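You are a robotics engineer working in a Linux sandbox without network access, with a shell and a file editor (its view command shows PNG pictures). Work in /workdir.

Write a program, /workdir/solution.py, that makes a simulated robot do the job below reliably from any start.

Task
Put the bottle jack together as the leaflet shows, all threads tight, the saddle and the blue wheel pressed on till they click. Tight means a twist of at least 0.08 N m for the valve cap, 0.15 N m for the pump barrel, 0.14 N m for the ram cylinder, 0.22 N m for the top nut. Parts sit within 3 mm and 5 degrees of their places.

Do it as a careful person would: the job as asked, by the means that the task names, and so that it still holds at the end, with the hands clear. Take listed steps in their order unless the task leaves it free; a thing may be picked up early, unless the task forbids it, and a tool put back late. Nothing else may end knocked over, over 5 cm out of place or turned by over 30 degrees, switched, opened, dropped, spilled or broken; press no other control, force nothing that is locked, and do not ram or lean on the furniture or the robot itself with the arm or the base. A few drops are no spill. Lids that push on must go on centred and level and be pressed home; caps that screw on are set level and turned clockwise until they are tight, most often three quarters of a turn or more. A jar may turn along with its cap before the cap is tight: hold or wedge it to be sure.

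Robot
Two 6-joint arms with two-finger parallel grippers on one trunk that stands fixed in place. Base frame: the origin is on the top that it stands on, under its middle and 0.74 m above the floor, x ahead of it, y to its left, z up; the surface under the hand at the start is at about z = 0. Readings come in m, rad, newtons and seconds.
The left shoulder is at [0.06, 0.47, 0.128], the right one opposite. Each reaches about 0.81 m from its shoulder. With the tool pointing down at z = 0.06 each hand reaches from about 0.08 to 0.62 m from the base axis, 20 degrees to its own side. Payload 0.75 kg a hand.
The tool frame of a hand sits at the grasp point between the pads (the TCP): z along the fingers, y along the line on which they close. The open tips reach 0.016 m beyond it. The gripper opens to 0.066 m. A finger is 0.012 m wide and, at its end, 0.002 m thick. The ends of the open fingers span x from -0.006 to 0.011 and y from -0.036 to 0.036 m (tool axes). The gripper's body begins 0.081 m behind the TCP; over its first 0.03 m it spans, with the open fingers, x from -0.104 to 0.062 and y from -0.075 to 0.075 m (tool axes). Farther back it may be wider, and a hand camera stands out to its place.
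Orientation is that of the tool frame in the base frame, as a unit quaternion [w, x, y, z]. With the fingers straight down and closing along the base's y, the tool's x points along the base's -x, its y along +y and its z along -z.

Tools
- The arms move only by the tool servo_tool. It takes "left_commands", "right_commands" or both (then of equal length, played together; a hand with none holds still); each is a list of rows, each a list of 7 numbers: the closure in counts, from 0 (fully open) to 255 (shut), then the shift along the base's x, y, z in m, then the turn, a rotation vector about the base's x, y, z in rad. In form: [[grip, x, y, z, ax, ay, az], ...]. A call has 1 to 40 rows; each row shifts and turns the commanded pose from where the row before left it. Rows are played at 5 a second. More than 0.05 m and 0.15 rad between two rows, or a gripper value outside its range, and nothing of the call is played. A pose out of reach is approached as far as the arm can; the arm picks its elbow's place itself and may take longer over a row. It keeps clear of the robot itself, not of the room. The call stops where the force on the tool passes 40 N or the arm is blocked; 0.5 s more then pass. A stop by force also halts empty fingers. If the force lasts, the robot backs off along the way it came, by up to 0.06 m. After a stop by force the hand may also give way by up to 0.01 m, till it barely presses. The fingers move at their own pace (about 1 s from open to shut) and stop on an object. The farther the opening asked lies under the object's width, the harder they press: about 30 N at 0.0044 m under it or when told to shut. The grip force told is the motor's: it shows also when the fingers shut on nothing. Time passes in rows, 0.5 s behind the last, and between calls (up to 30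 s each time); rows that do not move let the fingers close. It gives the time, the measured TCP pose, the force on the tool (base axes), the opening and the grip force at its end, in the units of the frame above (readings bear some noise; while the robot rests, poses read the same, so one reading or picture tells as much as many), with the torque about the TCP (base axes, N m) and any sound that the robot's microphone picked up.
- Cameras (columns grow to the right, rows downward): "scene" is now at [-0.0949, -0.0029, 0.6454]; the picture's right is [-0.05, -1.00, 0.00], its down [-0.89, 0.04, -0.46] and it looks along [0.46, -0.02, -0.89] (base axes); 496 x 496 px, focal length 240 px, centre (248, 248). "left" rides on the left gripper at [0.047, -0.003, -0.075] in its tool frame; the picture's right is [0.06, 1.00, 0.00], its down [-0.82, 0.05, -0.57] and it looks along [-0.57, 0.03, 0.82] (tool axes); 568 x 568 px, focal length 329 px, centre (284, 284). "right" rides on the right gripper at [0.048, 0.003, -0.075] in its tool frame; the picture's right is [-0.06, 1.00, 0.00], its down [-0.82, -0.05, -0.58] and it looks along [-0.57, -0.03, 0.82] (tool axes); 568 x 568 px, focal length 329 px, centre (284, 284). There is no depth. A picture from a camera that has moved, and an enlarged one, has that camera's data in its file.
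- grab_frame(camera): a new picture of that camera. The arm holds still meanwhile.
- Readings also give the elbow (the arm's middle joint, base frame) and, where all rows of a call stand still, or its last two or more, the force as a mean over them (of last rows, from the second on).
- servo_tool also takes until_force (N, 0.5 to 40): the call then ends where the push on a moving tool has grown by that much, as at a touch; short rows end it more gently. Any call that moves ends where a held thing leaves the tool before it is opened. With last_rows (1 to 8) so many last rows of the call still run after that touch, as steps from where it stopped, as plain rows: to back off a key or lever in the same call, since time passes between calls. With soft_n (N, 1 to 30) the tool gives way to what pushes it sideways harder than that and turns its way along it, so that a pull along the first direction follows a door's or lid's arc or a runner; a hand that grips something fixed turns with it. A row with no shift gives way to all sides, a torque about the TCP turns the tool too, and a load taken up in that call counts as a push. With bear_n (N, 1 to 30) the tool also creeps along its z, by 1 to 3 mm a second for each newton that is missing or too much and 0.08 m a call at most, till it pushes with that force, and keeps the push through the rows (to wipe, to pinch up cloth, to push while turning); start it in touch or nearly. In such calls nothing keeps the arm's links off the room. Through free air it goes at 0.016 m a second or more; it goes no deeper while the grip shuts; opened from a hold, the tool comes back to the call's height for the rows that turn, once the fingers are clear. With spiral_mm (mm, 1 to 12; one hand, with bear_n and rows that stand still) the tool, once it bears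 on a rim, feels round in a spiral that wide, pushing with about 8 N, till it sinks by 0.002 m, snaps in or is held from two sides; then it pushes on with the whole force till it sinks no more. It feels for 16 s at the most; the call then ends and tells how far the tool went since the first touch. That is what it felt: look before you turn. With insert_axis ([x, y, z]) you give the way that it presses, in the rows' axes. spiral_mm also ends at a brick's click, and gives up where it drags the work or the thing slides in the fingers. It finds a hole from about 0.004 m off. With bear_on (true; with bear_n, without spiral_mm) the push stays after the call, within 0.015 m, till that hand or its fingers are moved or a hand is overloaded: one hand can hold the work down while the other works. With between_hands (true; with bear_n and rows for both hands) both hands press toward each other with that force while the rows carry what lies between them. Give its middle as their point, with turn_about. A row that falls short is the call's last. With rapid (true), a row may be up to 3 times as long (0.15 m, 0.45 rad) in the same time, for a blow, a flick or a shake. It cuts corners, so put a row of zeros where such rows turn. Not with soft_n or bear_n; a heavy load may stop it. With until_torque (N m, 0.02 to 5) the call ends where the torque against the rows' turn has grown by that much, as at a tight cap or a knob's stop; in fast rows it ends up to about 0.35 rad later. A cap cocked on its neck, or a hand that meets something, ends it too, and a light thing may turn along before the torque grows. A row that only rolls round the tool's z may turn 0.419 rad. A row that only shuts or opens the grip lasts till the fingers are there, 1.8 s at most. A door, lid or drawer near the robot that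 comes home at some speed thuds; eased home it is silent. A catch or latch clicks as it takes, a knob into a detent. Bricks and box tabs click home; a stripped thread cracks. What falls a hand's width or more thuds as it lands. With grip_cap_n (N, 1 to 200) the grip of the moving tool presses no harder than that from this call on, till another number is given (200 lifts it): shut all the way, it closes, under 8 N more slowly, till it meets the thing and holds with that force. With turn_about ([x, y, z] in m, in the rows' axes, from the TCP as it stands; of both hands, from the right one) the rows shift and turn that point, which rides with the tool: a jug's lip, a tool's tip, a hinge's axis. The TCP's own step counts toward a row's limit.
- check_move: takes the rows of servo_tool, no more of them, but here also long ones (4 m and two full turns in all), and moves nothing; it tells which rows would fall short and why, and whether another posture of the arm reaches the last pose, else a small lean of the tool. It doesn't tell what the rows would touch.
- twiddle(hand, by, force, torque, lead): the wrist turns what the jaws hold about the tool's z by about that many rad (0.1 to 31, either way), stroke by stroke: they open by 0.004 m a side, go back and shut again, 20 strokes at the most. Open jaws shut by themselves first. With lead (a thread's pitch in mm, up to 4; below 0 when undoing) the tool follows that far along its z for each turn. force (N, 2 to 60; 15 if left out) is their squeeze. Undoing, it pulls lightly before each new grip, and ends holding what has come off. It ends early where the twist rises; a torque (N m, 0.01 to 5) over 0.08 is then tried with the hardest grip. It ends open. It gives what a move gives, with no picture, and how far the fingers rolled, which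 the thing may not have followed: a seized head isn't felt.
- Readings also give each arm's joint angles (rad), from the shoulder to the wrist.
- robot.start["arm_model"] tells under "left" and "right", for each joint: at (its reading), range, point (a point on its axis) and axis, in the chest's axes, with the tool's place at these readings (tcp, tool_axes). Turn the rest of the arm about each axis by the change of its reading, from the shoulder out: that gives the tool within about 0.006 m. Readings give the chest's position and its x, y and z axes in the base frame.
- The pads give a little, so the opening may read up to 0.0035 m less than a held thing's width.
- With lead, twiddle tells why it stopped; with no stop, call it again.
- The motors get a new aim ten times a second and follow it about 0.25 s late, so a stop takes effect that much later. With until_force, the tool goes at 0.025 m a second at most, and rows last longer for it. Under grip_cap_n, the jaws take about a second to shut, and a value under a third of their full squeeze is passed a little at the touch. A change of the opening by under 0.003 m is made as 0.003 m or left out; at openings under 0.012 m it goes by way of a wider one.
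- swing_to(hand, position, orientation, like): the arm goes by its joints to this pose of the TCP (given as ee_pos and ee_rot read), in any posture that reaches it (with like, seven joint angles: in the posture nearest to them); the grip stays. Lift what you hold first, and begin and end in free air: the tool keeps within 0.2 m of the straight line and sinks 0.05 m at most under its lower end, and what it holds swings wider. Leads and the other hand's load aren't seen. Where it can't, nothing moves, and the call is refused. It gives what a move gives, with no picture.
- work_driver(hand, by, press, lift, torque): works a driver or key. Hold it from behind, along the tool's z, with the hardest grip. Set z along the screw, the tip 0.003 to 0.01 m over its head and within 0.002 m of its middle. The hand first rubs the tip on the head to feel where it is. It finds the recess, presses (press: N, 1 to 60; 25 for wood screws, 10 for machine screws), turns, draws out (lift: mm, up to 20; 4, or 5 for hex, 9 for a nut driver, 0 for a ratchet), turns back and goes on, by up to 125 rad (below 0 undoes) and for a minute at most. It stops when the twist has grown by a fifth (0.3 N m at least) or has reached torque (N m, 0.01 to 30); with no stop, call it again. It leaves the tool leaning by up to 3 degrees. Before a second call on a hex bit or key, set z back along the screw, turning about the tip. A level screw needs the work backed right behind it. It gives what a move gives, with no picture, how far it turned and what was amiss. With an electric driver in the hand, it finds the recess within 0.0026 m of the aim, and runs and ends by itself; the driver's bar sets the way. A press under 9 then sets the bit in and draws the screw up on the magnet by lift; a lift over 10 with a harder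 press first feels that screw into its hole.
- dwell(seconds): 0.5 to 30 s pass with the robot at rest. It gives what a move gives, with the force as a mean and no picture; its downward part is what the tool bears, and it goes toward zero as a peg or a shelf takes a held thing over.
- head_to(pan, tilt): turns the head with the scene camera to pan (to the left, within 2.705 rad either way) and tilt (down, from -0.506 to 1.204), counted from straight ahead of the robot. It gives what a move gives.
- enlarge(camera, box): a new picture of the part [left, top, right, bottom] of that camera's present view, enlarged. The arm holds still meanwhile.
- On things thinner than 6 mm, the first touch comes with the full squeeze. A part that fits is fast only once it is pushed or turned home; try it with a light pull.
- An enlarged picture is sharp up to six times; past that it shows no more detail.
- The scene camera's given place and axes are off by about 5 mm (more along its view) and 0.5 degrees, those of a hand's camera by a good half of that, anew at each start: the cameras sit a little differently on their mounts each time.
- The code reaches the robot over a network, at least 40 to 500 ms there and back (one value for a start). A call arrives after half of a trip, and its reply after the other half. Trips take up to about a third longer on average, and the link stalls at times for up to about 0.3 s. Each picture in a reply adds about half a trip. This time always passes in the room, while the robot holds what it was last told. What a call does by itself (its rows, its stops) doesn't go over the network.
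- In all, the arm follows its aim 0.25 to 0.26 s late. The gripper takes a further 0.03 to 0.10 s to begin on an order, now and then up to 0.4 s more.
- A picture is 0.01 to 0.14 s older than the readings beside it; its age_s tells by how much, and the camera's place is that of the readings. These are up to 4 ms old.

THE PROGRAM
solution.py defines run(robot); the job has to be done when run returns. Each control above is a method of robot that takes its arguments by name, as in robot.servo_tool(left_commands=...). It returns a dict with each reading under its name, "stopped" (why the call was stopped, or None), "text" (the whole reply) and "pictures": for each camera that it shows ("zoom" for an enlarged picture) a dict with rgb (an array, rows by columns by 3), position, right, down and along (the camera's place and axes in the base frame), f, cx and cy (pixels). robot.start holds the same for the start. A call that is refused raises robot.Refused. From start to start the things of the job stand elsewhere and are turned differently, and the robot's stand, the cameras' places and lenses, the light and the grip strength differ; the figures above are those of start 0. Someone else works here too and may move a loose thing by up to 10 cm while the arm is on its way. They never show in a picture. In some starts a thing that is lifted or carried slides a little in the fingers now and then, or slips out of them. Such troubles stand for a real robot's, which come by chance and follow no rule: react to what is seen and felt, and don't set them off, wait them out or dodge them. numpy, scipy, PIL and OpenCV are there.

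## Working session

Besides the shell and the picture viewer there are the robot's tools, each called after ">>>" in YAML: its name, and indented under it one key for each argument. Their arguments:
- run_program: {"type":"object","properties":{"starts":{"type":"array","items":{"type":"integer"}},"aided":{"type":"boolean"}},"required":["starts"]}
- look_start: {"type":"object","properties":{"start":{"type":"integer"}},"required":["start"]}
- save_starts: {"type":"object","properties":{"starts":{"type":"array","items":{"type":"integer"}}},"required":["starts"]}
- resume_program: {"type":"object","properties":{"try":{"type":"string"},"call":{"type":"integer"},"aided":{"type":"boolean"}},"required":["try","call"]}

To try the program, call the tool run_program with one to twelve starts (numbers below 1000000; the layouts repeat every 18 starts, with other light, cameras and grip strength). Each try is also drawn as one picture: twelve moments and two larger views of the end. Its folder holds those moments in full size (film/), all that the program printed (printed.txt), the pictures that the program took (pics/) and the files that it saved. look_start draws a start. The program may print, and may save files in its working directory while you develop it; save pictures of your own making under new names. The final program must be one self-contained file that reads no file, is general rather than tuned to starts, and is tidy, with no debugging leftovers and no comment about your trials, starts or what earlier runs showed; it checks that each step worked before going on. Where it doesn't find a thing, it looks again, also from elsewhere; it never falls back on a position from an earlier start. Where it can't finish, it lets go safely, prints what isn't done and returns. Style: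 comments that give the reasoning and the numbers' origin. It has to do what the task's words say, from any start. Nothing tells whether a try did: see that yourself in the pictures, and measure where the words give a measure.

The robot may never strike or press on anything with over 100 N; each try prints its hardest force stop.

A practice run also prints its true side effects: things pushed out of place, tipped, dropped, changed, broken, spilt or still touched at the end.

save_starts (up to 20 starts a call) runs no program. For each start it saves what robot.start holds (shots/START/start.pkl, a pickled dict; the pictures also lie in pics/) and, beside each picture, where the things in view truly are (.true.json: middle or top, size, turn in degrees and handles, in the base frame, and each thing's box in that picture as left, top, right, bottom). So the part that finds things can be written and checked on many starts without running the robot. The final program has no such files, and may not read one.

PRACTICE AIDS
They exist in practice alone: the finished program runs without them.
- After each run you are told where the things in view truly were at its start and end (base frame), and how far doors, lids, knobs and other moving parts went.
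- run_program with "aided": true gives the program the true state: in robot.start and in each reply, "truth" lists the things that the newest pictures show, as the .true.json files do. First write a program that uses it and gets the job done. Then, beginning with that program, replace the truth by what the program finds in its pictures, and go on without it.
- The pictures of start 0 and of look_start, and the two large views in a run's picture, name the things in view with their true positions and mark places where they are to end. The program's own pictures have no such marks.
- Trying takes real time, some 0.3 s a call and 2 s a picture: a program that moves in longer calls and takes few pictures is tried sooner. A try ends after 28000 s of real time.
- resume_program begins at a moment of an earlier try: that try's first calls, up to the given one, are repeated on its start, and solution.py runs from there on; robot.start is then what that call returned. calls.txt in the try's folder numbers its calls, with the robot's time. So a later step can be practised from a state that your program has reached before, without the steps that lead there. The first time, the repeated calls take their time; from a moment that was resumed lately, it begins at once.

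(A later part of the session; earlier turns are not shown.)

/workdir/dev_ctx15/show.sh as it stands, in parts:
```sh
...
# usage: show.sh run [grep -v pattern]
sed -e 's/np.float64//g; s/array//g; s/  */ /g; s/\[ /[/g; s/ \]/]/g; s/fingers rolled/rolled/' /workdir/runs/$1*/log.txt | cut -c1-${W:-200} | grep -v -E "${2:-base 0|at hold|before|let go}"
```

>>> run_program:
  starts: [145,132,133,136,137,143,138,139,142,131,144,141]
  aided: true

```text
start 145: the program ran to its end; ended at 4122 s after 2998 calls; force stops 0; side effects: jack seal0 is still touched; picture: runs/054_start145/film.png
truly, at the start (base frame, m): jack base middle [0.19, -0.024, 0.051], turned 96.0 degrees; check valve middle [0.362, 0.343, 0.012], turned -144.0 degrees; check valve middle [0.307, 0.163, 0.012], turned 97.0 degrees; copper washer middle [0.385, 0.112, 0.017], turned -98.0 degrees; return spring middle [0.384, -0.29, 0.01], turned 3.0 degrees; pump plunger middle [0.312, 0.041, 0.021], turned -65.0 degrees; tank seal middle [0.421, 0.246, 0.019], turned -98.0 degrees; tank seal middle [0.41, 0.167, 0.019], turned -98.0 degrees; jack ram middle [0.374, -0.226, 0.073], turned -73.0 degrees; oil tank middle [0.518, 0.218, 0.045], turned -39.0 degrees; pump lever middle [0.187, -0.329, 0.009], turned -3.0 degrees; pivot pin middle [0.519, -0.312, 0.01], turned 174.0 degrees; jack handle middle [0.38, -0.408, 0.011], turned -109.0 degrees; valve cap middle [0.236, 0.172, 0.013], turned -68.0 degrees; valve cap middle [0.235, 0.257, 0.013], turned 49.0 degrees; pump barrel middle [0.306, -0.064, 0.013], turned -119.0 degrees
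truly, at the end (base frame, m): jack base middle [0.185, -0.016, 0.051], turned 93.0 degrees; return spring middle [0.384, -0.29, 0.01], turned 3.0 degrees; pump plunger middle [0.312, 0.041, 0.021], turned -65.0 degrees; tank seal middle [0.238, 0.439, 0.271], turned -119.0 degrees; tank seal middle [0.186, -0.043, 0.021], turned 83.0 degrees; jack ram middle [0.186, -0.043, 0.091], turned -16.0 degrees; oil tank middle [0.187, -0.043, 0.068], turned -95.0 degrees; pump lever middle [0.187, -0.329, 0.009], turned -3.0 degrees; pivot pin middle [0.519, -0.312, 0.01], turned 174.0 degrees; jack handle middle [0.38, -0.408, 0.011], turned -109.0 degrees; valve cap middle [0.159, -0.085, 0.036], turned 130.0 degrees; valve cap middle [0.217, -0.082, 0.036], turned 155.0 degrees; pump barrel middle [0.182, 0.049, 0.041], turned -168.0 degrees; ram cylinder middle [0.186, -0.043, 0.076], turned -28.0 degrees; top nut middle [0.117, 0.315, 0.013], turned -79.0 degrees; jack saddle middle [0.385, -0.057, 0.008], turned 61.0 degrees
Trouble with the washer: the washer has tipped on its stud.
Trouble with the cylinder: the base is not where it was.
Trouble with the ram: the ram does not go in.
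Trouble with the seal: the seal slipped out of the fingers.
Trouble with the seal: the seal is not on its seat.
Trouble with the seal: the seal is not on its seat.
Trouble with the seal: the seal is not on its seat.
Trouble with the seal: the seal is not on its seat.
Trouble with the seal: the seal is not on its seat.
Trouble with the seal: the seal is not on its seat.
Trouble with the seal: the seal is not on its seat.
Trouble with the seal: the seal is not on its seat.
Stopped, as the seal is not on its seat. Not fitted: seal, nut, wheel, saddle, spring, plunger, lever, pin, handle.

start 132: the program ran to its end; ended at 2520 s after 1740 calls; force stops 0; side effects: none; picture: runs/054_start132/film.png
truly, at the start (base frame, m): jack base middle [0.327, -0.047, 0.051], turned 110.0 degrees; check valve middle [0.368, 0.274, 0.012], turned 144.0 degrees; copper washer middle [0.435, 0.141, 0.017], turned -90.0 degrees; return spring middle [0.16, -0.273, 0.01], turned 104.0 degrees; pump plunger middle [0.461, 0.363, 0.021], turned 100.0 degrees; tank seal middle [0.453, 0.279, 0.019], turned -90.0 degrees; tank seal middle [0.453, 0.199, 0.019], turned -90.0 degrees; jack ram middle [0.508, -0.277, 0.073], turned -81.0 degrees; oil tank middle [0.309, 0.156, 0.045], turned 63.0 degrees; pump lever middle [0.354, -0.251, 0.009], turned 164.0 degrees; pivot pin middle [0.276, -0.38, 0.01], turned -158.0 degrees; jack handle middle [0.432, -0.034, 0.011], turned -88.0 degrees; valve cap middle [0.223, 0.112, 0.013], turned -29.0 degrees; valve cap middle [0.265, 0.276, 0.013], turned 50.0 degrees; pump barrel middle [0.54, -0.335, 0.013], turned -94.0 degrees; ram cylinder middle [0.34, 0.37, 0.015], turned 89.0 degrees
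truly, at the end (base frame, m): jack base middle [0.246, 0.067, 0.051], turned 160.0 degrees; oil tank middle [0.271, 0.058, 0.068], turned 98.0 degrees; pump lever middle [0.183, 0.09, 0.092], turned 160.0 degrees; pivot pin middle [0.227, 0.083, 0.093], turned 160.0 degrees; jack handle middle [0.09, 0.123, 0.085], turned 160.0 degrees; valve cap middle [0.299, 0.017, 0.036], turned 28.0 degrees; pump barrel middle [0.185, 0.089, 0.041], turned -124.0 degrees; top nut middle [0.271, 0.058, 0.127], turned -33.0 degrees; jack saddle middle [0.271, 0.058, 0.163], turned -125.0 degrees; release wheel middle [0.205, 0.116, 0.032], turned -18.0 degrees; red rag middle [0.331, 0.752, 0.012], its own corners [[0.407, 0.845, 0.001], [0.265, 0.843, 0.001], [0.245, 0.676, 0.001], [0.401, 0.678, 0.002]], 48% lying open; parts board middle [0.453, 0.197, 0.015], turned -90.0 degrees
Trouble with the pin: the pin does not go in.
The jack is put together.

start 133: the program ran to its end; ended at 2866 s after 1913 calls; force stops 0; side effects: none; picture: runs/054_start133/film.png
truly, at the start (base frame, m): jack base middle [0.235, 0.009, 0.051], turned -90.0 degrees; check valve middle [0.208, -0.243, 0.012], turned -177.0 degrees; copper washer middle [0.343, 0.158, 0.017], turned -91.0 degrees; return spring middle [0.441, -0.229, 0.01], turned -162.0 degrees; pump plunger middle [0.328, -0.07, 0.021], turned 6.0 degrees; tank seal middle [0.363, 0.296, 0.019], turned -91.0 degrees; tank seal middle [0.362, 0.216, 0.019], turned -91.0 degrees; jack ram middle [0.393, -0.21, 0.073], turned -112.0 degrees; oil tank middle [0.473, 0.281, 0.045], turned -148.0 degrees; pump lever middle [0.36, 0.039, 0.009], turned 16.0 degrees; pivot pin middle [0.327, -0.153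, 0.01], turned 114.0 degrees; jack handle middle [0.075, -0.26, 0.011], turned -167.0 degrees; valve cap middle [0.17, 0.351, 0.013], turned 36.0 degrees; valve cap middle [0.254, 0.422, 0.013], turned -14.0 degrees; pump barrel middle [0.105, -0.063, 0.013], turned 46.0 degrees; ram cylinder middle [0.189, 0.236, 0.015], turned -14.0 degrees
truly, at the end (base frame, m): jack base middle [0.182, -0.004, 0.051], turned -42.0 degrees; copper washer middle [0.23, -0.048, 0.019], turned 108.0 degrees; tank seal middle [0.161, 0.013, 0.02], turned -40.0 degrees; oil tank middle [0.162, 0.015, 0.068], turned 140.0 degrees; pump lever middle [0.233, -0.049, 0.092], turned -42.0 degrees; pivot pin middle [0.193, -0.026, 0.093], turned -42.0 degrees; jack handle middle [0.306, -0.114, 0.086], turned -41.0 degrees; valve cap middle [0.152, 0.062, 0.036], turned 60.0 degrees; valve cap middle [0.113, 0.019, 0.036], turned -11.0 degrees; pump barrel middle [0.23, -0.048, 0.041], turned 81.0 degrees; top nut middle [0.162, 0.014, 0.127], turned 69.0 degrees; jack saddle middle [0.163, 0.014, 0.163], turned -141.0 degrees; release wheel middle [0.201, -0.065, 0.032], turned 179.0 degrees; parts board middle [0.362, 0.214, 0.015], turned -91.0 degrees; red rag middle [0.231, 0.752, 0.012], its own corners [[0.307, 0.845, 0.001], [0.165, 0.843, 0.001], [0.145, 0.676, 0.001], [0.301, 0.678, 0.002]], 48% lying open; rag tin middle [0.455, 0.75, 0.03], turned -90.0 degrees
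Trouble with the cap: the base is not where it was.
The jack is put together.

start 136: the program ran to its end; ended at 3272 s after 2306 calls; force stops 0; side effects: none; picture: runs/054_start136/film.png
truly, at the start (base frame, m): jack base middle [0.282, 0.087, 0.051], turned 32.0 degrees; return spring middle [0.213, -0.245, 0.01], turned -139.0 degrees; pump plunger middle [0.642, 0.386, 0.021], turned 15.0 degrees; tank seal middle [0.47, 0.277, 0.019], turned -90.0 degrees; jack ram middle [0.445, -0.23, 0.073], turned -123.0 degrees; oil tank middle [0.377, 0.337, 0.045], turned 79.0 degrees; pump lever middle [0.21, -0.128, 0.009], turned 154.0 degrees; pivot pin middle [0.298, -0.219, 0.01], turned -110.0 degrees; jack handle middle [0.459, -0.4, 0.011], turned 118.0 degrees; valve cap middle [0.144, 0.274, 0.013], turned 131.0 degrees; pump barrel middle [0.119, 0.129, 0.013], turned 139.0 degrees; ram cylinder middle [0.404, -0.041, 0.015], turned 22.0 degrees; top nut middle [0.288, 0.439, 0.013], turned 8.0 degrees; jack saddle middle [0.269, -0.042, 0.008], turned 107.0 degrees; release wheel middle [0.47, -0.285, 0.009], turned -128.0 degrees; leaflet middle [0.626, 0.055, 0.133], turned -91.0 degrees
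truly, at the end (base frame, m): jack base middle [0.273, 0.108, 0.051], turned 34.0 degrees; pump plunger middle [0.327, 0.144, 0.062], turned -91.0 degrees; tank seal middle [0.251, 0.092, 0.111], turned -110.0 degrees; tank seal middle [0.25, 0.092, 0.02], turned 34.0 degrees; jack ram middle [0.251, 0.092, 0.091], turned -33.0 degrees; oil tank middle [0.251, 0.092, 0.068], turned 98.0 degrees; pump lever middle [0.328, 0.147, 0.092], turned 35.0 degrees; pivot pin middle [0.297, 0.113, 0.093], turned 35.0 degrees; jack handle middle [0.408, 0.204, 0.085], turned 36.0 degrees; valve cap middle [0.202, 0.094, 0.036], turned -69.0 degrees; valve cap middle [0.234, 0.046, 0.036], turned 121.0 degrees; top nut middle [0.251, 0.093, 0.127], turned -99.0 degrees; jack saddle middle [0.251, 0.092, 0.163], turned 122.0 degrees; release wheel middle [0.337, 0.112, 0.032], turned -85.0 degrees; parts board middle [0.47, 0.275, 0.015], turned -90.0 degrees; red rag middle [0.331, 0.802, 0.012], its own corners [[0.407, 0.895, 0.001], [0.265, 0.893, 0.001], [0.245, 0.726, 0.001], [0.401, 0.728, 0.002]], 48% lying open
Trouble with the cap: the cap slipped out of the fingers.
Trouble with the barrel: the fingers did not close on the barrel.
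Trouble with the barrel: the barrel slipped out of the fingers.
Trouble with the barrel: the base is not where it was.
Trouble with the spring: the spring is not where it was.
Trouble with the spring: the spring is not where it was.
Trouble with the lever: the lever does not go home.
Trouble with the pin: forced.
Trouble with the pin: forced.
Trouble with the handle: the handle slipped out of the fingers.
The jack is put together.

start 137: the program ran to its end; ended at 2948 s after 1784 calls; force stops 0; side effects: none; picture: runs/054_start137/film.png
truly, at the start (base frame, m): jack base middle [0.346, 0.018, 0.051], turned -93.0 degrees; check valve middle [0.441, -0.096, 0.012], turned -74.0 degrees; check valve middle [0.248, 0.071, 0.012], turned -131.0 degrees; copper washer middle [0.443, 0.172, 0.017], turned -90.0 degrees; return spring middle [0.453, -0.036, 0.01], turned -107.0 degrees; pump plunger middle [0.494, 0.042, 0.021], turned -60.0 degrees; tank seal middle [0.461, 0.31, 0.019], turned -90.0 degrees; tank seal middle [0.461, 0.23, 0.019], turned -90.0 degrees; jack ram middle [0.426, -0.158, 0.073], turned -120.0 degrees; oil tank middle [0.188, 0.01, 0.045], turned -52.0 degrees; pump lever middle [0.108, -0.283, 0.009], turned 34.0 degrees; pivot pin middle [0.322, -0.221, 0.01], turned 20.0 degrees; jack handle middle [0.424, -0.255, 0.011], turned -42.0 degrees; valve cap middle [0.381, 0.316, 0.013], turned 138.0 degrees; valve cap middle [0.343, 0.229, 0.013], turned 34.0 degrees; pump barrel middle [0.428, -0.362, 0.013], turned -70.0 degrees
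truly, at the end (base frame, m): jack base middle [0.349, 0.08, 0.051], turned -88.0 degrees; copper washer middle [0.351, 0.016, 0.019], turned 32.0 degrees; return spring middle [0.35, 0.015, 0.066], turned -85.0 degrees; tank seal middle [0.348, 0.107, 0.111], turned -109.0 degrees; tank seal middle [0.348, 0.106, 0.02], turned -87.0 degrees; jack ram middle [0.348, 0.107, 0.091], turned -29.0 degrees; oil tank middle [0.348, 0.107, 0.068], turned -36.0 degrees; pump lever middle [0.352, 0.013, 0.092], turned -87.0 degrees; pivot pin middle [0.34, 0.057, 0.093], turned -88.0 degrees; jack handle middle [0.357, -0.085, 0.085], turned -87.0 degrees; valve cap middle [0.318, 0.147, 0.036], turned -175.0 degrees; valve cap middle [0.376, 0.148, 0.036], turned -21.0 degrees; pump barrel middle [0.351, 0.015, 0.041], turned -58.0 degrees; top nut middle [0.348, 0.107, 0.127], turned -43.0 degrees; jack saddle middle [0.348, 0.107, 0.163], turned -164.0 degrees; release wheel middle [0.317, 0.025, 0.032], turned 129.0 degrees
Trouble with the washer: forced.
The jack is put together.

start 143: the program ran to its end; ended at 2926 s after 1882 calls; force stops 0; side effects: none; picture: runs/054_start143/film.png
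truly, at the start (base frame, m): jack base middle [0.342, 0.046, 0.051], turned -72.0 degrees; check valve middle [0.338, 0.215, 0.012], turned -146.0 degrees; copper washer middle [0.452, 0.169, 0.017], turned -90.0 degrees; return spring middle [0.393, -0.117, 0.01], turned 171.0 degrees; pump plunger middle [0.191, 0.275, 0.021], turned -18.0 degrees; tank seal middle [0.47, 0.307, 0.019], turned -90.0 degrees; tank seal middle [0.47, 0.227, 0.019], turned -90.0 degrees; jack ram middle [0.448, -0.212, 0.073], turned -62.0 degrees; oil tank middle [0.074, 0.081, 0.045], turned 53.0 degrees; pump lever middle [0.358, -0.202, 0.009], turned 115.0 degrees; pivot pin middle [0.275, -0.337, 0.01], turned -89.0 degrees; jack handle middle [0.135, -0.05, 0.011], turned -135.0 degrees; valve cap middle [0.071, 0.259, 0.013], turned 1.0 degrees; valve cap middle [0.297, 0.26, 0.013], turned 83.0 degrees; pump barrel middle [0.188, -0.303, 0.013], turned -10.0 degrees; ram cylinder middle [0.477, 0.007, 0.015], turned -112.0 degrees
truly, at the end (base frame, m): jack base middle [0.338, 0.097, 0.051], turned -82.0 degrees; copper washer middle [0.347, 0.032, 0.019], turned 68.0 degrees; pump plunger middle [0.346, 0.033, 0.062], turned -26.0 degrees; tank seal middle [0.335, 0.124, 0.111], turned -95.0 degrees; tank seal middle [0.336, 0.123, 0.02], turned -87.0 degrees; jack ram middle [0.334, 0.124, 0.091], turned -35.0 degrees; oil tank middle [0.334, 0.124, 0.068], turned 92.0 degrees; pump lever middle [0.349, 0.03, 0.092], turned -81.0 degrees; pivot pin middle [0.326, 0.072, 0.093], turned -82.0 degrees; jack handle middle [0.364, -0.067, 0.085], turned -81.0 degrees; valve cap middle [0.301, 0.16, 0.036], turned 40.0 degrees; valve cap middle [0.358, 0.167, 0.036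], turned 90.0 degrees; pump barrel middle [0.347, 0.033, 0.041], turned -77.0 degrees; top nut middle [0.335, 0.124, 0.127], turned -156.0 degrees; jack saddle middle [0.334, 0.124, 0.163], turned -77.0 degrees; release wheel middle [0.313, 0.038, 0.032], turned 13.0 degrees
Trouble with the washer: forced.
Trouble with the pin: forced.
Trouble with the pin: forced.
Trouble with the pin: the base is not where it was.
The jack is put together.

start 138: the program ran to its end; ended at 1999 s after 1067 calls; force stops 9, the hardest at 78 N; side effects: none; picture: runs/054_start138/film.png
truly, at the start (base frame, m): jack base middle [0.13, -0.142, 0.051], turned -91.0 degrees; check valve middle [0.283, -0.239, 0.012], turned -14.0 degrees; check valve middle [0.505, 0.196, 0.012], turned -83.0 degrees; copper washer middle [0.402, 0.102, 0.017], turned -90.0 degrees; return spring middle [0.501, -0.331, 0.01], turned -165.0 degrees; pump plunger middle [0.171, 0.159, 0.021], turned 16.0 degrees; tank seal middle [0.421, 0.24, 0.019], turned -90.0 degrees; tank seal middle [0.421, 0.16, 0.019], turned -90.0 degrees; jack ram middle [0.449, -0.299, 0.073], turned -97.0 degrees; oil tank middle [0.065, 0.155, 0.045], turned 96.0 degrees; pump lever middle [0.282, -0.471, 0.009], turned -33.0 degrees; pivot pin middle [0.413, -0.123, 0.01], turned 74.0 degrees; jack handle middle [0.376, -0.281, 0.011], turned 114.0 degrees; valve cap middle [0.339, -0.001, 0.013], turned -99.0 degrees; valve cap middle [0.29, 0.339, 0.013], turned -1.0 degrees; pump barrel middle [0.231, 0.115, 0.013], turned -176.0 degrees
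truly, at the end (base frame, m): jack base middle [0.149, 0.052, 0.051], turned 134.0 degrees; copper washer middle [0.402, 0.102, 0.017], turned -90.0 degrees; pump plunger middle [0.171, 0.159, 0.021], turned 16.0 degrees; tank seal middle [0.421, 0.24, 0.019], turned -90.0 degrees; tank seal middle [0.421, 0.16, 0.019], turned -90.0 degrees; jack ram middle [0.449, -0.299, 0.073], turned -97.0 degrees; oil tank middle [0.065, 0.155, 0.045], turned 96.0 degrees; pump lever middle [0.282, -0.471, 0.009], turned -33.0 degrees; pivot pin middle [0.413, -0.123, 0.01], turned 74.0 degrees; jack handle middle [0.376, -0.281, 0.011], turned 114.0 degrees; valve cap middle [0.339, -0.001, 0.013], turned -99.0 degrees; valve cap middle [0.175, -0.016, 0.036], turned 134.0 degrees; pump barrel middle [0.231, 0.115, 0.013], turned -176.0 degrees; ram cylinder middle [0.269, -0.103, 0.015], turned 14.0 degrees; top nut middle [0.348, 0.131, 0.013], turned 178.0 degrees; jack saddle middle [0.277, -0.168, 0.008], turned -6.0 degrees
Trouble with the valve: the valve can't be taken.
Trouble with the cap: the cap had to be pushed out of its corner.
Trouble with the cap: the cap is not where it was.
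Trouble with the cap: the right arm was stopped in row 17 (right hand): the force on the tool passed its limit at 78 N (the readings are from after the stop); the commanded pose is now the measured one.
Trouble with the cap: the right arm was stopped in row 18 (right hand): the force on the tool passed its limit at 56 N (the readings are from after the stop); the commanded pose is now the measured one.
Trouble with the cap: the right arm was stopped in row 17 (right hand): the force on the tool passed its limit at 52 N (the readings are from after the stop); the commanded pose is now the measured one.
Trouble with the cap: the right arm was stopped in row 18 (right hand): the force on the tool passed its limit at 53 N (the readings are from after the stop); the commanded pose is now the measured one.
Trouble with the cap: the right arm was stopped in row 18 (right hand): the force on the tool passed its limit at 61 N (the readings are from after the stop); the commanded pose is now the measured one.
Trouble with the cap: the right arm was stopped in row 18 (right hand): the force on the tool passed its limit at 55 N (the readings are from after the stop); the commanded pose is now the measured one.
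Trouble with the cap: the right arm was stopped in row 17 (right hand): the force on the tool passed its limit at 54 N (the readings are from after the stop); the commanded pose is now the measured one.
Trouble with the cap: the right arm was stopped in row 18 (right hand): the force on the tool passed its limit at 61 N (the readings are from after the stop); the commanded pose is now the measured one.
Trouble with the cap: the right arm was stopped in row 17 (right hand): the force on the tool passed its limit at 55 N (the readings are from after the stop); the commanded pose is now the measured one.
Stopped, as the right arm was stopped in row 17 (right hand): the force on the tool passed its limit at 55 N (the readings are from after the stop); the commanded pose is now the measured one. Not fitted: cap, washer, barrel, seal, cylinder, ram, tank, seal, nut, wheel, saddle, spring, plunger, lever, pin, handle.

start 139: the program ran to its end; ended at 2714 s after 1883 calls; force stops 0; side effects: none; picture: runs/054_start139/film.png
truly, at the start (base frame, m): jack base middle [0.331, 0.073, 0.051], turned -1.0 degrees; check valve middle [0.403, -0.019, 0.012], turned -26.0 degrees; check valve middle [0.119, 0.225, 0.012], turned 77.0 degrees; copper washer middle [0.458, 0.224, 0.017], turned -89.0 degrees; return spring middle [0.251, -0.034, 0.01], turned -46.0 degrees; pump plunger middle [0.395, 0.21, 0.021], turned 41.0 degrees; tank seal middle [0.473, 0.362, 0.019], turned -89.0 degrees; tank seal middle [0.475, 0.282, 0.019], turned -89.0 degrees; jack ram middle [0.385, -0.143, 0.073], turned -71.0 degrees; oil tank middle [0.181, 0.094, 0.045], turned -148.0 degrees; pump lever middle [0.295, -0.173, 0.009], turned -141.0 degrees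; pivot pin middle [0.404, -0.296, 0.01], turned 144.0 degrees; jack handle middle [0.492, -0.215, 0.011], turned 92.0 degrees; valve cap middle [0.291, 0.328, 0.013], turned -133.0 degrees; valve cap middle [0.134, 0.344, 0.013], turned -80.0 degrees; pump barrel middle [0.073, -0.065, 0.013], turned 173.0 degrees
truly, at the end (base frame, m): jack base middle [0.319, 0.118, 0.051], turned -60.0 degrees; pump plunger middle [0.351, 0.061, 0.062], turned -90.0 degrees; oil tank middle [0.306, 0.141, 0.068], turned -134.0 degrees; pump lever middle [0.354, 0.06, 0.092], turned -59.0 degrees; pivot pin middle [0.323, 0.093, 0.093], turned -60.0 degrees; jack handle middle [0.404, -0.025, 0.085], turned -59.0 degrees; valve cap middle [0.311, 0.19, 0.036], turned -132.0 degrees; valve cap middle [0.261, 0.162, 0.036], turned -113.0 degrees; pump barrel middle [0.352, 0.061, 0.041], turned -22.0 degrees; top nut middle [0.306, 0.141, 0.127], turned 103.0 degrees; jack saddle middle [0.306, 0.141, 0.163], turned -61.0 degrees; release wheel middle [0.318, 0.054, 0.032], turned 139.0 degrees; parts board middle [0.475, 0.28, 0.015], turned -89.0 degrees; red rag middle [0.331, 0.802, 0.012], its own corners [[0.407, 0.895, 0.001], [0.265, 0.893, 0.001], [0.245, 0.726, 0.001], [0.401, 0.728, 0.002]], 48% lying open
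Trouble with the washer: forced.
Trouble with the cylinder: the cylinder had to be pushed out of its corner.
Trouble with the plunger: the plunger had to be pushed out of its corner.
The jack is put together.

start 142: the program ran to its end; ended at 2878 s after 2016 calls; force stops 0; side effects: none; picture: runs/054_start142/film.png
truly, at the start (base frame, m): jack base middle [0.406, 0.014, 0.051], turned 22.0 degrees; check valve middle [0.437, -0.181, 0.012], turned -50.0 degrees; copper washer middle [0.452, 0.169, 0.017], turned -90.0 degrees; return spring middle [0.292, -0.358, 0.01], turned -100.0 degrees; pump plunger middle [0.359, 0.137, 0.021], turned -60.0 degrees; tank seal middle [0.47, 0.307, 0.019], turned -90.0 degrees; tank seal middle [0.47, 0.227, 0.019], turned -90.0 degrees; jack ram middle [0.442, -0.237, 0.073], turned -65.0 degrees; oil tank middle [0.402, 0.441, 0.045], turned 175.0 degrees; pump lever middle [0.279, -0.17, 0.009], turned -71.0 degrees; pivot pin middle [0.101, -0.36, 0.01], turned 89.0 degrees; jack handle middle [0.473, -0.353, 0.011], turned -156.0 degrees; valve cap middle [0.284, 0.371, 0.013], turned -92.0 degrees; valve cap middle [0.287, 0.169, 0.013], turned -147.0 degrees; pump barrel middle [0.203, -0.02, 0.013], turned -141.0 degrees; ram cylinder middle [0.178, 0.158, 0.015], turned -106.0 degrees
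truly, at the end (base frame, m): jack base middle [0.221, 0.039, 0.051], turned 20.0 degrees; copper washer middle [0.282, 0.061, 0.019], turned -174.0 degrees; return spring middle [0.282, 0.062, 0.066], turned -162.0 degrees; pump plunger middle [0.282, 0.062, 0.062], turned 27.0 degrees; tank seal middle [0.197, 0.029, 0.02], turned 19.0 degrees; oil tank middle [0.196, 0.029, 0.068], turned 155.0 degrees; pump lever middle [0.284, 0.063, 0.092], turned 22.0 degrees; pivot pin middle [0.246, 0.038, 0.093], turned 21.0 degrees; jack handle middle [0.375, 0.099, 0.085], turned 22.0 degrees; valve cap middle [0.168, -0.012, 0.036], turned -131.0 degrees; valve cap middle [0.148, 0.043, 0.036], turned 170.0 degrees; pump barrel middle [0.282, 0.061, 0.041], turned -1.0 degrees; top nut middle [0.196, 0.029, 0.127], turned 4.0 degrees; jack saddle middle [0.196, 0.029, 0.163], turned -152.0 degrees; release wheel middle [0.284, 0.027, 0.032], turned 14.0 degrees; red rag middle [0.331, 0.752, 0.012], its own corners [[0.407, 0.845, 0.001], [0.265, 0.843, 0.001], [0.245, 0.676, 0.001], [0.401, 0.678, 0.002]], 48% lying open
Trouble with the washer: forced.
Trouble with the wheel: the fingers did not close on the wheel.
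Trouble with the pin: the pin had to be pushed out of its corner.
Trouble with the pin: the pin had to be pushed out of its corner.
Trouble with the pin: the pin had to be pushed out of its corner.
Trouble with the pin: the pin had to be pushed out of its corner.
The jack is put together.

start 131: the program ran to its end; ended at 2918 s after 1925 calls; force stops 0; side effects: none; picture: runs/054_start131/film.png
truly, at the start (base frame, m): jack base middle [0.159, -0.023, 0.051], turned 139.0 degrees; check valve middle [0.28, -0.22, 0.012], turned -93.0 degrees; check valve middle [0.199, 0.271, 0.012], turned -101.0 degrees; copper washer middle [0.402, 0.169, 0.017], turned -90.0 degrees; return spring middle [0.12, -0.236, 0.01], turned -45.0 degrees; pump plunger middle [0.339, 0.049, 0.021], turned 72.0 degrees; tank seal middle [0.42, 0.307, 0.019], turned -90.0 degrees; tank seal middle [0.42, 0.227, 0.019], turned -90.0 degrees; jack ram middle [0.423, -0.257, 0.073], turned -87.0 degrees; oil tank middle [0.409, 0.059, 0.045], turned -22.0 degrees; pump lever middle [0.312, -0.273, 0.009], turned 24.0 degrees; pivot pin middle [0.112, -0.298, 0.01], turned -85.0 degrees; jack handle middle [0.38, -0.395, 0.011], turned -162.0 degrees; valve cap middle [0.284, 0.167, 0.013], turned 159.0 degrees; valve cap middle [0.471, 0.435, 0.013], turned -178.0 degrees; pump barrel middle [0.326, -0.189, 0.013], turned 92.0 degrees
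truly, at the end (base frame, m): jack base middle [0.163, 0.053, 0.051], turned 140.0 degrees; copper washer middle [0.113, 0.095, 0.019], turned -69.0 degrees; return spring middle [0.112, 0.095, 0.066], turned -4.0 degrees; pump plunger middle [0.113, 0.096, 0.062], turned -64.0 degrees; oil tank middle [0.184, 0.036, 0.068], turned -12.0 degrees; pump lever middle [0.112, 0.097, 0.092], turned 138.0 degrees; pivot pin middle [0.151, 0.075, 0.093], turned 139.0 degrees; jack handle middle [0.039, 0.162, 0.086], turned 138.0 degrees; valve cap middle [0.196, -0.012, 0.036], turned 126.0 degrees; pump barrel middle [0.113, 0.095, 0.041], turned 76.0 degrees; top nut middle [0.184, 0.036, 0.127], turned 7.0 degrees; jack saddle middle [0.184, 0.036, 0.163], turned -24.0 degrees; release wheel middle [0.142, 0.114, 0.032], turned 74.0 degrees; red rag middle [0.281, 0.752, 0.012], its own corners [[0.357, 0.845, 0.001], [0.215, 0.843, 0.001], [0.195, 0.676, 0.001], [0.351, 0.678, 0.002]], 48% lying open; parts board middle [0.421, 0.225, 0.015], turned -90.0 degrees
Trouble with the washer: forced.
Trouble with the pin: forced.
Trouble with the pin: forced.
The jack is put together.

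start 144: the program ran to its end; ended at 2768 s after 1903 calls; force stops 0; side effects: none; picture: runs/054_start144/film.png
truly, at the start (base frame, m): jack base middle [0.201, -0.045, 0.051], turned 151.0 degrees; check valve middle [0.378, 0.303, 0.012], turned 123.0 degrees; copper washer middle [0.361, 0.107, 0.017], turned -89.0 degrees; return spring middle [0.201, -0.215, 0.01], turned -124.0 degrees; pump plunger middle [0.271, 0.164, 0.021], turned 106.0 degrees; tank seal middle [0.375, 0.245, 0.019], turned -89.0 degrees; tank seal middle [0.377, 0.165, 0.019], turned -89.0 degrees; jack ram middle [0.338, -0.215, 0.073], turned -120.0 degrees; oil tank middle [0.404, -0.005, 0.045], turned -111.0 degrees; pump lever middle [0.403, -0.319, 0.009], turned -130.0 degrees; pivot pin middle [0.225, -0.397, 0.01], turned 168.0 degrees; jack handle middle [0.403, -0.166, 0.011], turned 74.0 degrees; valve cap middle [0.29, 0.221, 0.013], turned 179.0 degrees; valve cap middle [0.466, 0.261, 0.013], turned 137.0 degrees; pump barrel middle [0.173, 0.173, 0.013], turned -160.0 degrees; ram cylinder middle [0.454, 0.389, 0.015], turned -61.0 degrees
truly, at the end (base frame, m): jack base middle [0.208, 0.059, 0.051], turned 155.0 degrees; tank seal middle [0.234, 0.048, 0.111], turned -115.0 degrees; oil tank middle [0.233, 0.048, 0.068], turned -75.0 degrees; pump lever middle [0.146, 0.086, 0.092], turned 157.0 degrees; pivot pin middle [0.191, 0.077, 0.093], turned 156.0 degrees; jack handle middle [0.056, 0.125, 0.086], turned 157.0 degrees; valve cap middle [0.257, 0.005, 0.036], turned -10.0 degrees; pump barrel middle [0.149, 0.086, 0.041], turned 37.0 degrees; top nut middle [0.232, 0.048, 0.127], turned -37.0 degrees; jack saddle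 middle [0.233, 0.049, 0.163], turned -144.0 degrees; release wheel middle [0.172, 0.112, 0.032], turned 73.0 degrees; red rag middle [0.281, 0.702, 0.012], its own corners [[0.357, 0.795, 0.001], [0.215, 0.793, 0.001], [0.195, 0.626, 0.001], [0.351, 0.628, 0.002]], 48% lying open; parts board middle [0.377, 0.163, 0.015], turned -89.0 degrees; rag tin middle [0.505, 0.7, 0.03], turned -90.0 degrees
Trouble with the washer: forced.
Trouble with the barrel: the fingers did not close on the barrel.
The jack is put together.

start 141: the program ran to its end; ended at 3472 s after 2415 calls; force stops 0; side effects: none; picture: runs/054_start141/film.png
truly, at the start (base frame, m): jack base middle [0.46, 0.094, 0.051], turned 98.0 degrees; check valve middle [0.407, 0.213, 0.012], turned 1.0 degrees; copper washer middle [0.428, 0.315, 0.017], turned -99.0 degrees; return spring middle [0.143, 0.026, 0.01], turned 79.0 degrees; pump plunger middle [0.303, 0.153, 0.021], turned -31.0 degrees; tank seal middle [0.468, 0.449, 0.019], turned -99.0 degrees; tank seal middle [0.455, 0.37, 0.019], turned -99.0 degrees; jack ram middle [0.501, -0.203, 0.073], turned -91.0 degrees; oil tank middle [0.321, 0.233, 0.045], turned -29.0 degrees; pump lever middle [0.287, -0.199, 0.009], turned -154.0 degrees; pivot pin middle [0.118, -0.299, 0.01], turned 22.0 degrees; jack handle middle [0.427, -0.314, 0.011], turned 157.0 degrees; valve cap middle [0.347, 0.534, 0.013], turned 167.0 degrees; valve cap middle [0.197, 0.339, 0.013], turned 98.0 degrees; pump barrel middle [0.308, -0.047, 0.013], turned -9.0 degrees; ram cylinder middle [0.348, 0.049, 0.015], turned -108.0 degrees
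truly, at the end (base frame, m): jack base middle [0.317, 0.152, 0.051], turned 94.0 degrees; pump plunger middle [0.313, 0.217, 0.062], turned 104.0 degrees; tank seal middle [0.319, 0.124, 0.111], turned -131.0 degrees; tank seal middle [0.319, 0.126, 0.02], turned 98.0 degrees; jack ram middle [0.319, 0.124, 0.091], turned 1.0 degrees; oil tank middle [0.319, 0.125, 0.068], turned 74.0 degrees; pump lever middle [0.313, 0.219, 0.092], turned 94.0 degrees; pivot pin middle [0.326, 0.175, 0.093], turned 94.0 degrees; jack handle middle [0.305, 0.317, 0.085], turned 95.0 degrees; valve cap middle [0.351, 0.087, 0.036], turned -66.0 degrees; valve cap middle [0.293, 0.083, 0.036], turned 55.0 degrees; pump barrel middle [0.313, 0.217, 0.041], turned 132.0 degrees; top nut middle [0.319, 0.125, 0.127], turned 20.0 degrees; jack saddle middle [0.319, 0.124, 0.163], turned -116.0 degrees; release wheel middle [0.347, 0.209, 0.032], turned 164.0 degrees; parts board middle [0.455, 0.367, 0.015], turned -99.0 degrees
Trouble with the cap: the base is not where it was.
Trouble with the washer: forced.
Trouble with the washer: the washer does not go in.
Trouble with the pin: forced.
Trouble with the pin: forced.
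The jack is put together.
```

```bash
cd /workdir/dev; cat show.sh; grep -v -E "advance|stroke|travel|saved|at hold|let go|stock|drag|trim|bear|load |base |press|view|cost" ../runs/054_start138/log.txt | sed 's/  */ /g; s/np.float64//g; s/array//g' | cut -c1-150 | head -70
```

```text
#!/bin/bash
# usage: show.sh run [grep -v pattern]
sed -e 's/np.float64//g; s/array//g; s/  */ /g; s/\[ /[/g; s/ \]/]/g; s/fingers rolled/rolled/' /workdir/runs/$1*/log.txt | cut -c1-${W:-200} | grep -v -E "${2:-base 0|at hold|before|let go}"
[0] luck [0.14 0.56 0.35 0.36]
[93] unsuited pin [ 0.13 -0.02] -91.102
[93] unsuited pin [ 0.13 -0.02] -106.102
[93] unsuited pin [ 0.13 -0.02] -76.102
[93] unsuited pin [ 0.15 -0.02] -106.102
[93] unsuited pin [0.13 0.01] -91.102
[93] unsuited pin [ 0.13 -0.02] -121.102
[93] unsuited pin [0.13 0.01] -106.102
[93] unsuited pin [0.13 0.01] -76.102
[93] unsuited pin [0.15 0.01] -106.102
[93] unsuited pin [0.15 0.01] -121.102
[93] unsuited pin [0.13 0.03] -76.102
[93] unsuited pin [0.15 0.03] -76.102
[93] unsuited pin [ 0.15 -0.02] -91.102
[93] unsuited pin [0.15 0.01] -136.102
[93] unsuited pin [ 0.15 -0.02] -76.102
[93] unsuited pin [0.15 0.01] -91.102
[93] unsuited pin [ 0.15 -0.02] -61.102
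[93] unsuited pin [0.15 0.01] -76.102
[93] unsuited pin [0.13 0.03] -91.102
[93] unsuited pin [0.15 0.03] -91.102
[93] unsuited pin [0.18 0.01] -106.102
[93] unsuited pin [0.15 0.01] -61.102
[93] unsuited pin [0.13 0.03] -106.102
[93] unsuited pin [0.15 0.03] -106.102
[93] unsuited pin [0.18 0.01] -121.102
[93] unsuited pin [0.18 0.01] -61.102
[93] unsuited pin [0.18 0.03] -106.102
[93] unsuited pin [0.15 0.03] -121.102
[93] unsuited pin [0.15 0.03] -61.102
[93] unsuited pin [0.18 0.01] -136.102
[93] unsuited pin [0.18 0.03] -121.102
[93] unsuited pin [0.18 0.03] -61.102
[93] unsuited pin [0.18 0.01] -91.102
[93] unsuited pin [0.13 0.06] -61.102
[93] unsuited pin [0.18 0.03] -136.102
[93] unsuited pin [0.2 0.01] -91.102
[93] unsuited pin [0.18 0.01] -76.102
[93] unsuited pin [0.23 0.01] -91.102
[93] unsuited pin [0.18 0.03] -91.102
[93] unsuited pin [0.2 0.01] -106.102
[93] unsuited pin [0.2 0.01] -76.102
[93] slide right 0.274 [0.05 0.17] -120.000 []
[106] gripped 23.800 [-0.1 0.68 0.41 -2.81 0.48 -1.86]
[148] unsuited barrel [0.17 0.02] 149.242
[148] unsuited lever [0.17 0.05] 149.242
[148] unsuited lever [0.15 0.05] 149.242
[148] unsuited barrel [0.17 0.05] 134.242
[148] slide left 0.215 [-0.03 0.02] -15.000 []
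[156] gripped 23.800 [-0.05 -0.35 0.42 1.74 1.31 -2.17]
[176] plan valve 0.156 right tilts [0, 0] to [170.62 -20.43 18. ] cam [0. 1.] hold Hold(station=22.5, lean=0.0, aside=0, cant=0, rise=0)
[180] refind valve 0.839 [-1.09 0. 0. ] -0.001
[180] plan valve 0.156 right tilts [0, 0] to [170.62 -20.43 18. ] cam [0. 1.] hold Hold(station=22.5, lean=0.0, aside=0, cant=0, rise=0)
[183] refind valve 0.837 [-0.2 -0.01 0. ] -0.000
[183] plan valve 0.155 right tilts [0, 0] to [170.62 -20.43 18. ] cam [0. 1.] hold Hold(station=22.5, lean=0.0, aside=0, cant=0, rise=0)
[186] refind valve 0.827 [ 0.04 0.1 -0. ] 0.000
[186] plan valve 0.155 right tilts [0, 0] to [170.62 -20.43 18. ] cam [0. 1.] hold Hold(station=22.5, lean=0.0, aside=0, cant=0, rise=0)
[189] refind valve 0.805 [ 0. -0.16 0. ] -0.000
[189] plan valve 0.156 right tilts [0, 0] to [170.62 -20.43 18. ] cam [0. 1.] hold Hold(station=22.5, lean=0.0, aside=0, cant=0, rise=0)
[192] refind valve 0.792 [-0.06 0.06 0. ] -0.001
[192] plan valve 0.155 right tilts [0, 0] to [170.62 -20.43 18. ] cam [0. 1.] hold Hold(station=22.5, lean=0.0, aside=0, cant=0, rise=0)
[195] refind valve 0.805 [ 0.02 -0.08 0. ] -0.001
[195] plan valve 0.156 right tilts [0, 0] to [170.62 -20.43 18. ] cam [0. 1.] hold Hold(station=22.5, lean=0.0, aside=0, cant=0, rise=0)
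[198] refind valve 0.759 [ 0.01 -0.04 0. ] -0.001
[198] plan valve 0.156 right tilts [0, 0] to [170.62 -20.43 18. ] cam [0. 1.] hold Hold(station=22.5, lean=0.0, aside=0, cant=0, rise=0)
[201] refind valve 0.802 [-0. 0.05 0. ] 0.000
[201] plan valve 0.156 right tilts [0, 0] to [170.62 -20.43 18. ] cam [0. 1.] hold Hold(station=22.5, lean=0.0, aside=0, cant=0, rise=0)
[204] refind valve 0.809 [-0.1 -0.03 0. ] -0.000
[204] plan valve 0.165 right tilts [0, 0] to [170.62 -20.43 18. ] cam [0. 1.] hold Hold(station=22.5, lean=0.0, aside=0, cant=0, rise=0)
[207] refind valve 0.860 [-0.13 -0.29 0. ] -0.001
```

View /workdir/runs/054_start138/film.png

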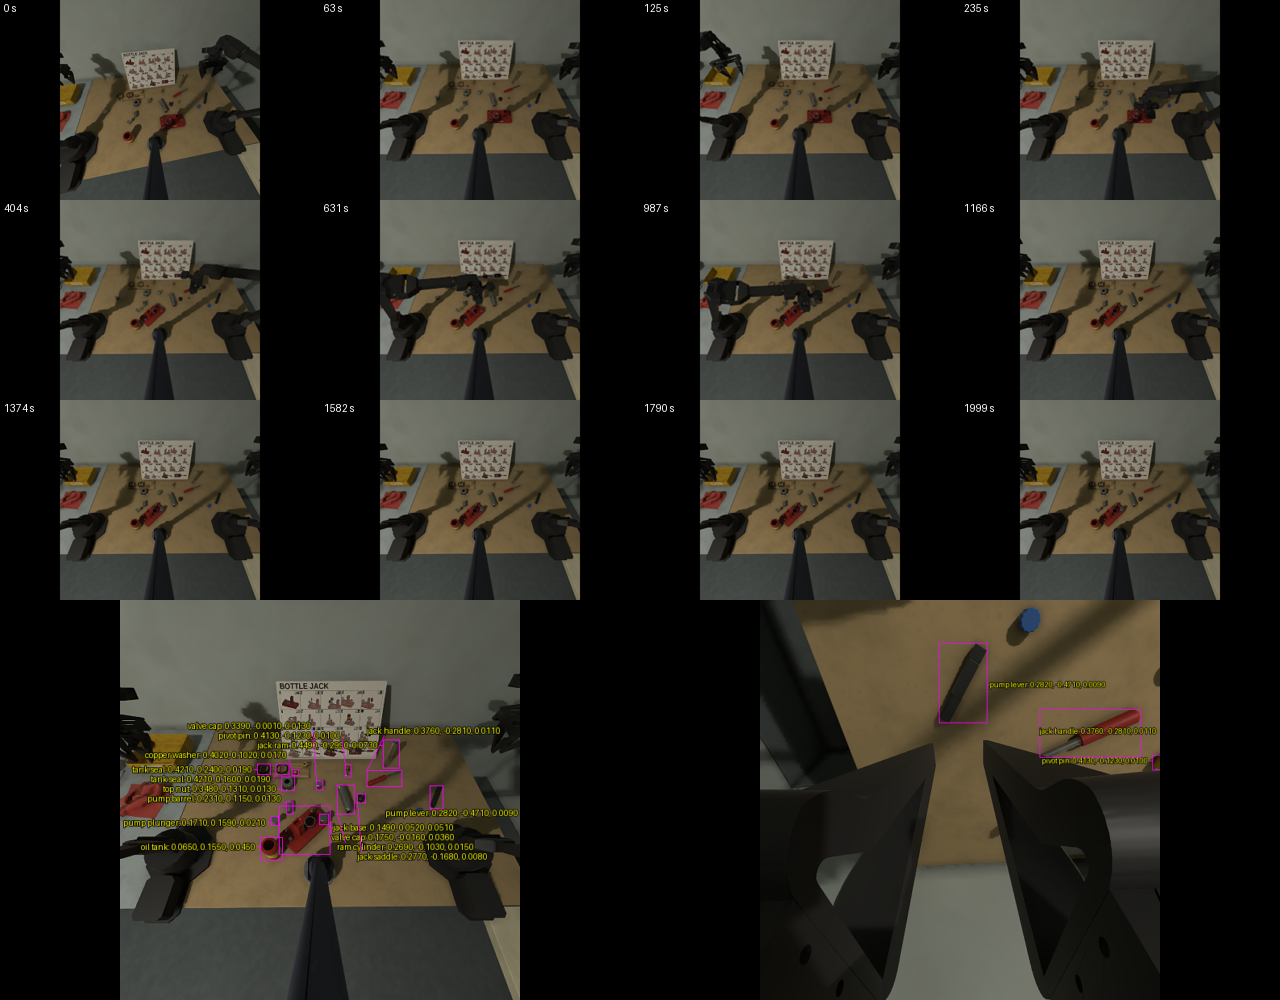

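```bash
cd /workdir/dev; W=170 ./show.sh 054_start138 "advance|stroke|travel|saved|at hold|let go|drag|trim|bear|load |base 0|press|view|cost|unsuited" | awk '/TROUBLE/{f=1} f' | head -52; grep -n "78 N" -B3 ../runs/054_start138/replies.txt | cut -c1-330 | head
```

```text
[213] TROUBLE the valve can't be taken
[225] refresh True []
[225] stock ['washer', 'ram', 'nut', 'pin', 'handle']
[232] stock ['washer', 'ram', 'nut', 'pin', 'handle']
[235] stock ['washer', 'nut', 'pin', 'handle']
[238] stock ['washer', 'nut', 'pin', 'handle']
[241] stock ['washer', 'nut', 'pin', 'handle']
[244] stock ['washer', 'nut', 'pin', 'handle']
[247] stock ['washer', 'nut', 'pin', 'handle']
[251] stock ['washer', 'pin', 'handle']
[254] stock ['washer', 'pin', 'handle']
[257] stock ['washer', 'pin', 'handle']
[260] stock ['washer', 'pin', 'handle']
[263] stock ['washer', 'pin', 'handle']
[266] stock ['washer', 'pin', 'handle']
[266] plan valve 0.155 right tilts [0, 0] to [170.28 -20.38 18.] cam [0. 1.] hold Hold(station=22.5, lean=0.0, aside=0, cant=0, rise=0)
[270] refind valve 0.816 [-0.04 -0.05 0.] 0.000
[276] gripped 10.200 [-0.24 -0.24 0.1 -2.08 -2.22 7.18]
[303] seated valve 0.573 0.573 [-0.33 0.17 -0.38] 0.356
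[303] plan valve 0.169 left tilts [0, 0] to [212.7 20.23 18.] cam [0.87 -0.5] hold Hold(station=22.5, lean=0.0, aside=0, cant=0, rise=0)
[307] refind valve 0.806 [-0.09 -1. 0.] -0.001
[311] gripped 10.200 [-0.18 0.33 1.9 0.47 2.34 1.31]
[341] seated valve 0.701 0.701 [0.08 -0.13 -0.32] 0.356
[341] rake cap left [0. 1. 0.] 0.550 0 -30 0 -22.878
[351] TROUBLE the cap had to be pushed out of its corner
[363] refresh True []
[363] stock ['cap', 'washer', 'pin', 'handle']
[370] seated cap 0.293 0.293 [-0.02 0.1 0.77] 0.233
[373] seated cap 0.313 0.313 [0.13 -0.03 0.17] 0.325
[377] stock ['cap', 'washer', 'pin', 'handle']
[380] stock ['cap', 'washer', 'pin', 'handle']
[383] stock ['washer', 'pin', 'handle']
[386] stock ['washer', 'pin', 'handle']
[390] stock ['washer', 'pin', 'handle']
[394] stock ['washer', 'pin', 'handle']
[398] stock ['washer', 'pin', 'handle']
[402] stock ['washer', 'pin', 'handle']
[406] stock ['washer', 'pin', 'handle']
[409] stock ['washer', 'pin', 'handle']
[412] stock ['washer', 'pin', 'handle']
[415] stock ['washer', 'pin', 'handle']
[418] stock ['washer', 'pin', 'handle']
[422] stock ['cap', 'washer', 'pin', 'handle']
[422] plan cap 1.679 left tilts [45, 45] to [91.16 -158.84 14.] cam [0.01 -0.71] hold Hold(station=15, lean=0.7853981633974483, aside=0, cant=0, rise=0)
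[425] refind cap 0.507 [-2.84 -8.29 0.] 16.315
[428] refind cap 0.377 [2.01 0.62 0.] 17.909
[428] TROUBLE the cap is not where it was
[440] refresh True []
[440] stock ['cap', 'washer', 'pin', 'handle']
[447] seated cap 0.292 0.292 [0. 0.12 0.88] 0.372
[450] seated cap 0.325 0.325 [0.07 -0.05 0.39] 0.216
[454] stock ['cap', 'washer', 'pin', 'handle']
1074-[606] servo_tool {'left_commands': 23}
1075-    clock: 1154.0 | left_ee_pos: [0.2551, 0.4705, 0.3028] | left_force: [3.5, -0.5, 2.6] | left_moment: [0.03, -0.18, 0.01] | left_width: 0.0405 | left_grasp_force: 0.1
1076-[607] servo_tool {'right_commands': 19}
1077:    clock: 1158.2 | right_ee_pos: [0.5975, -0.3129, 0.1531] | right_force: [-4.1, 0.7, 4.2] | right_moment: [-0.08, -1.51, -1.24] | right_width: 0.0207 | right_grasp_force: 0.0 | stops so far: 1, the hardest at 78 N | stopped in row 17 (right hand): the force on the tool passed its limit at 78 N (the readings are from after
1078-[608] servo_tool {'right_commands': 1}
1079:    clock: 1159.1 | right_ee_pos: [0.5953, -0.3164, 0.1554] | right_force: [-6.8, 0.2, -3.1] | right_moment: [0.13, -0.16, -0.18] | right_width: 0.0207 | right_grasp_force: 0.1 | stops so far: 1, the hardest at 78 N
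1080-[609] servo_tool {'right_commands': 1}
1081:    clock: 1160.0 | right_ee_pos: [0.5962, -0.3196, 0.1584] | right_force: [2.4, 1.4, -1.7] | right_moment: [-0.13, -0.15, -0.06] | right_width: 0.0207 | right_grasp_force: 0.1 | stops so far: 1, the hardest at 78 N
1082-[610] servo_tool {'right_commands': 6}
1083:    clock: 1161.9 | right_ee_pos: [0.597, -0.3358, 0.1927] | right_force: [0.7, 0.9, -3.5] | right_moment: [0.05, -0.1, -0.09] | right_width: 0.0207 | right_grasp_force: 0.0 | stops so far: 1, the hardest at 78 N
```

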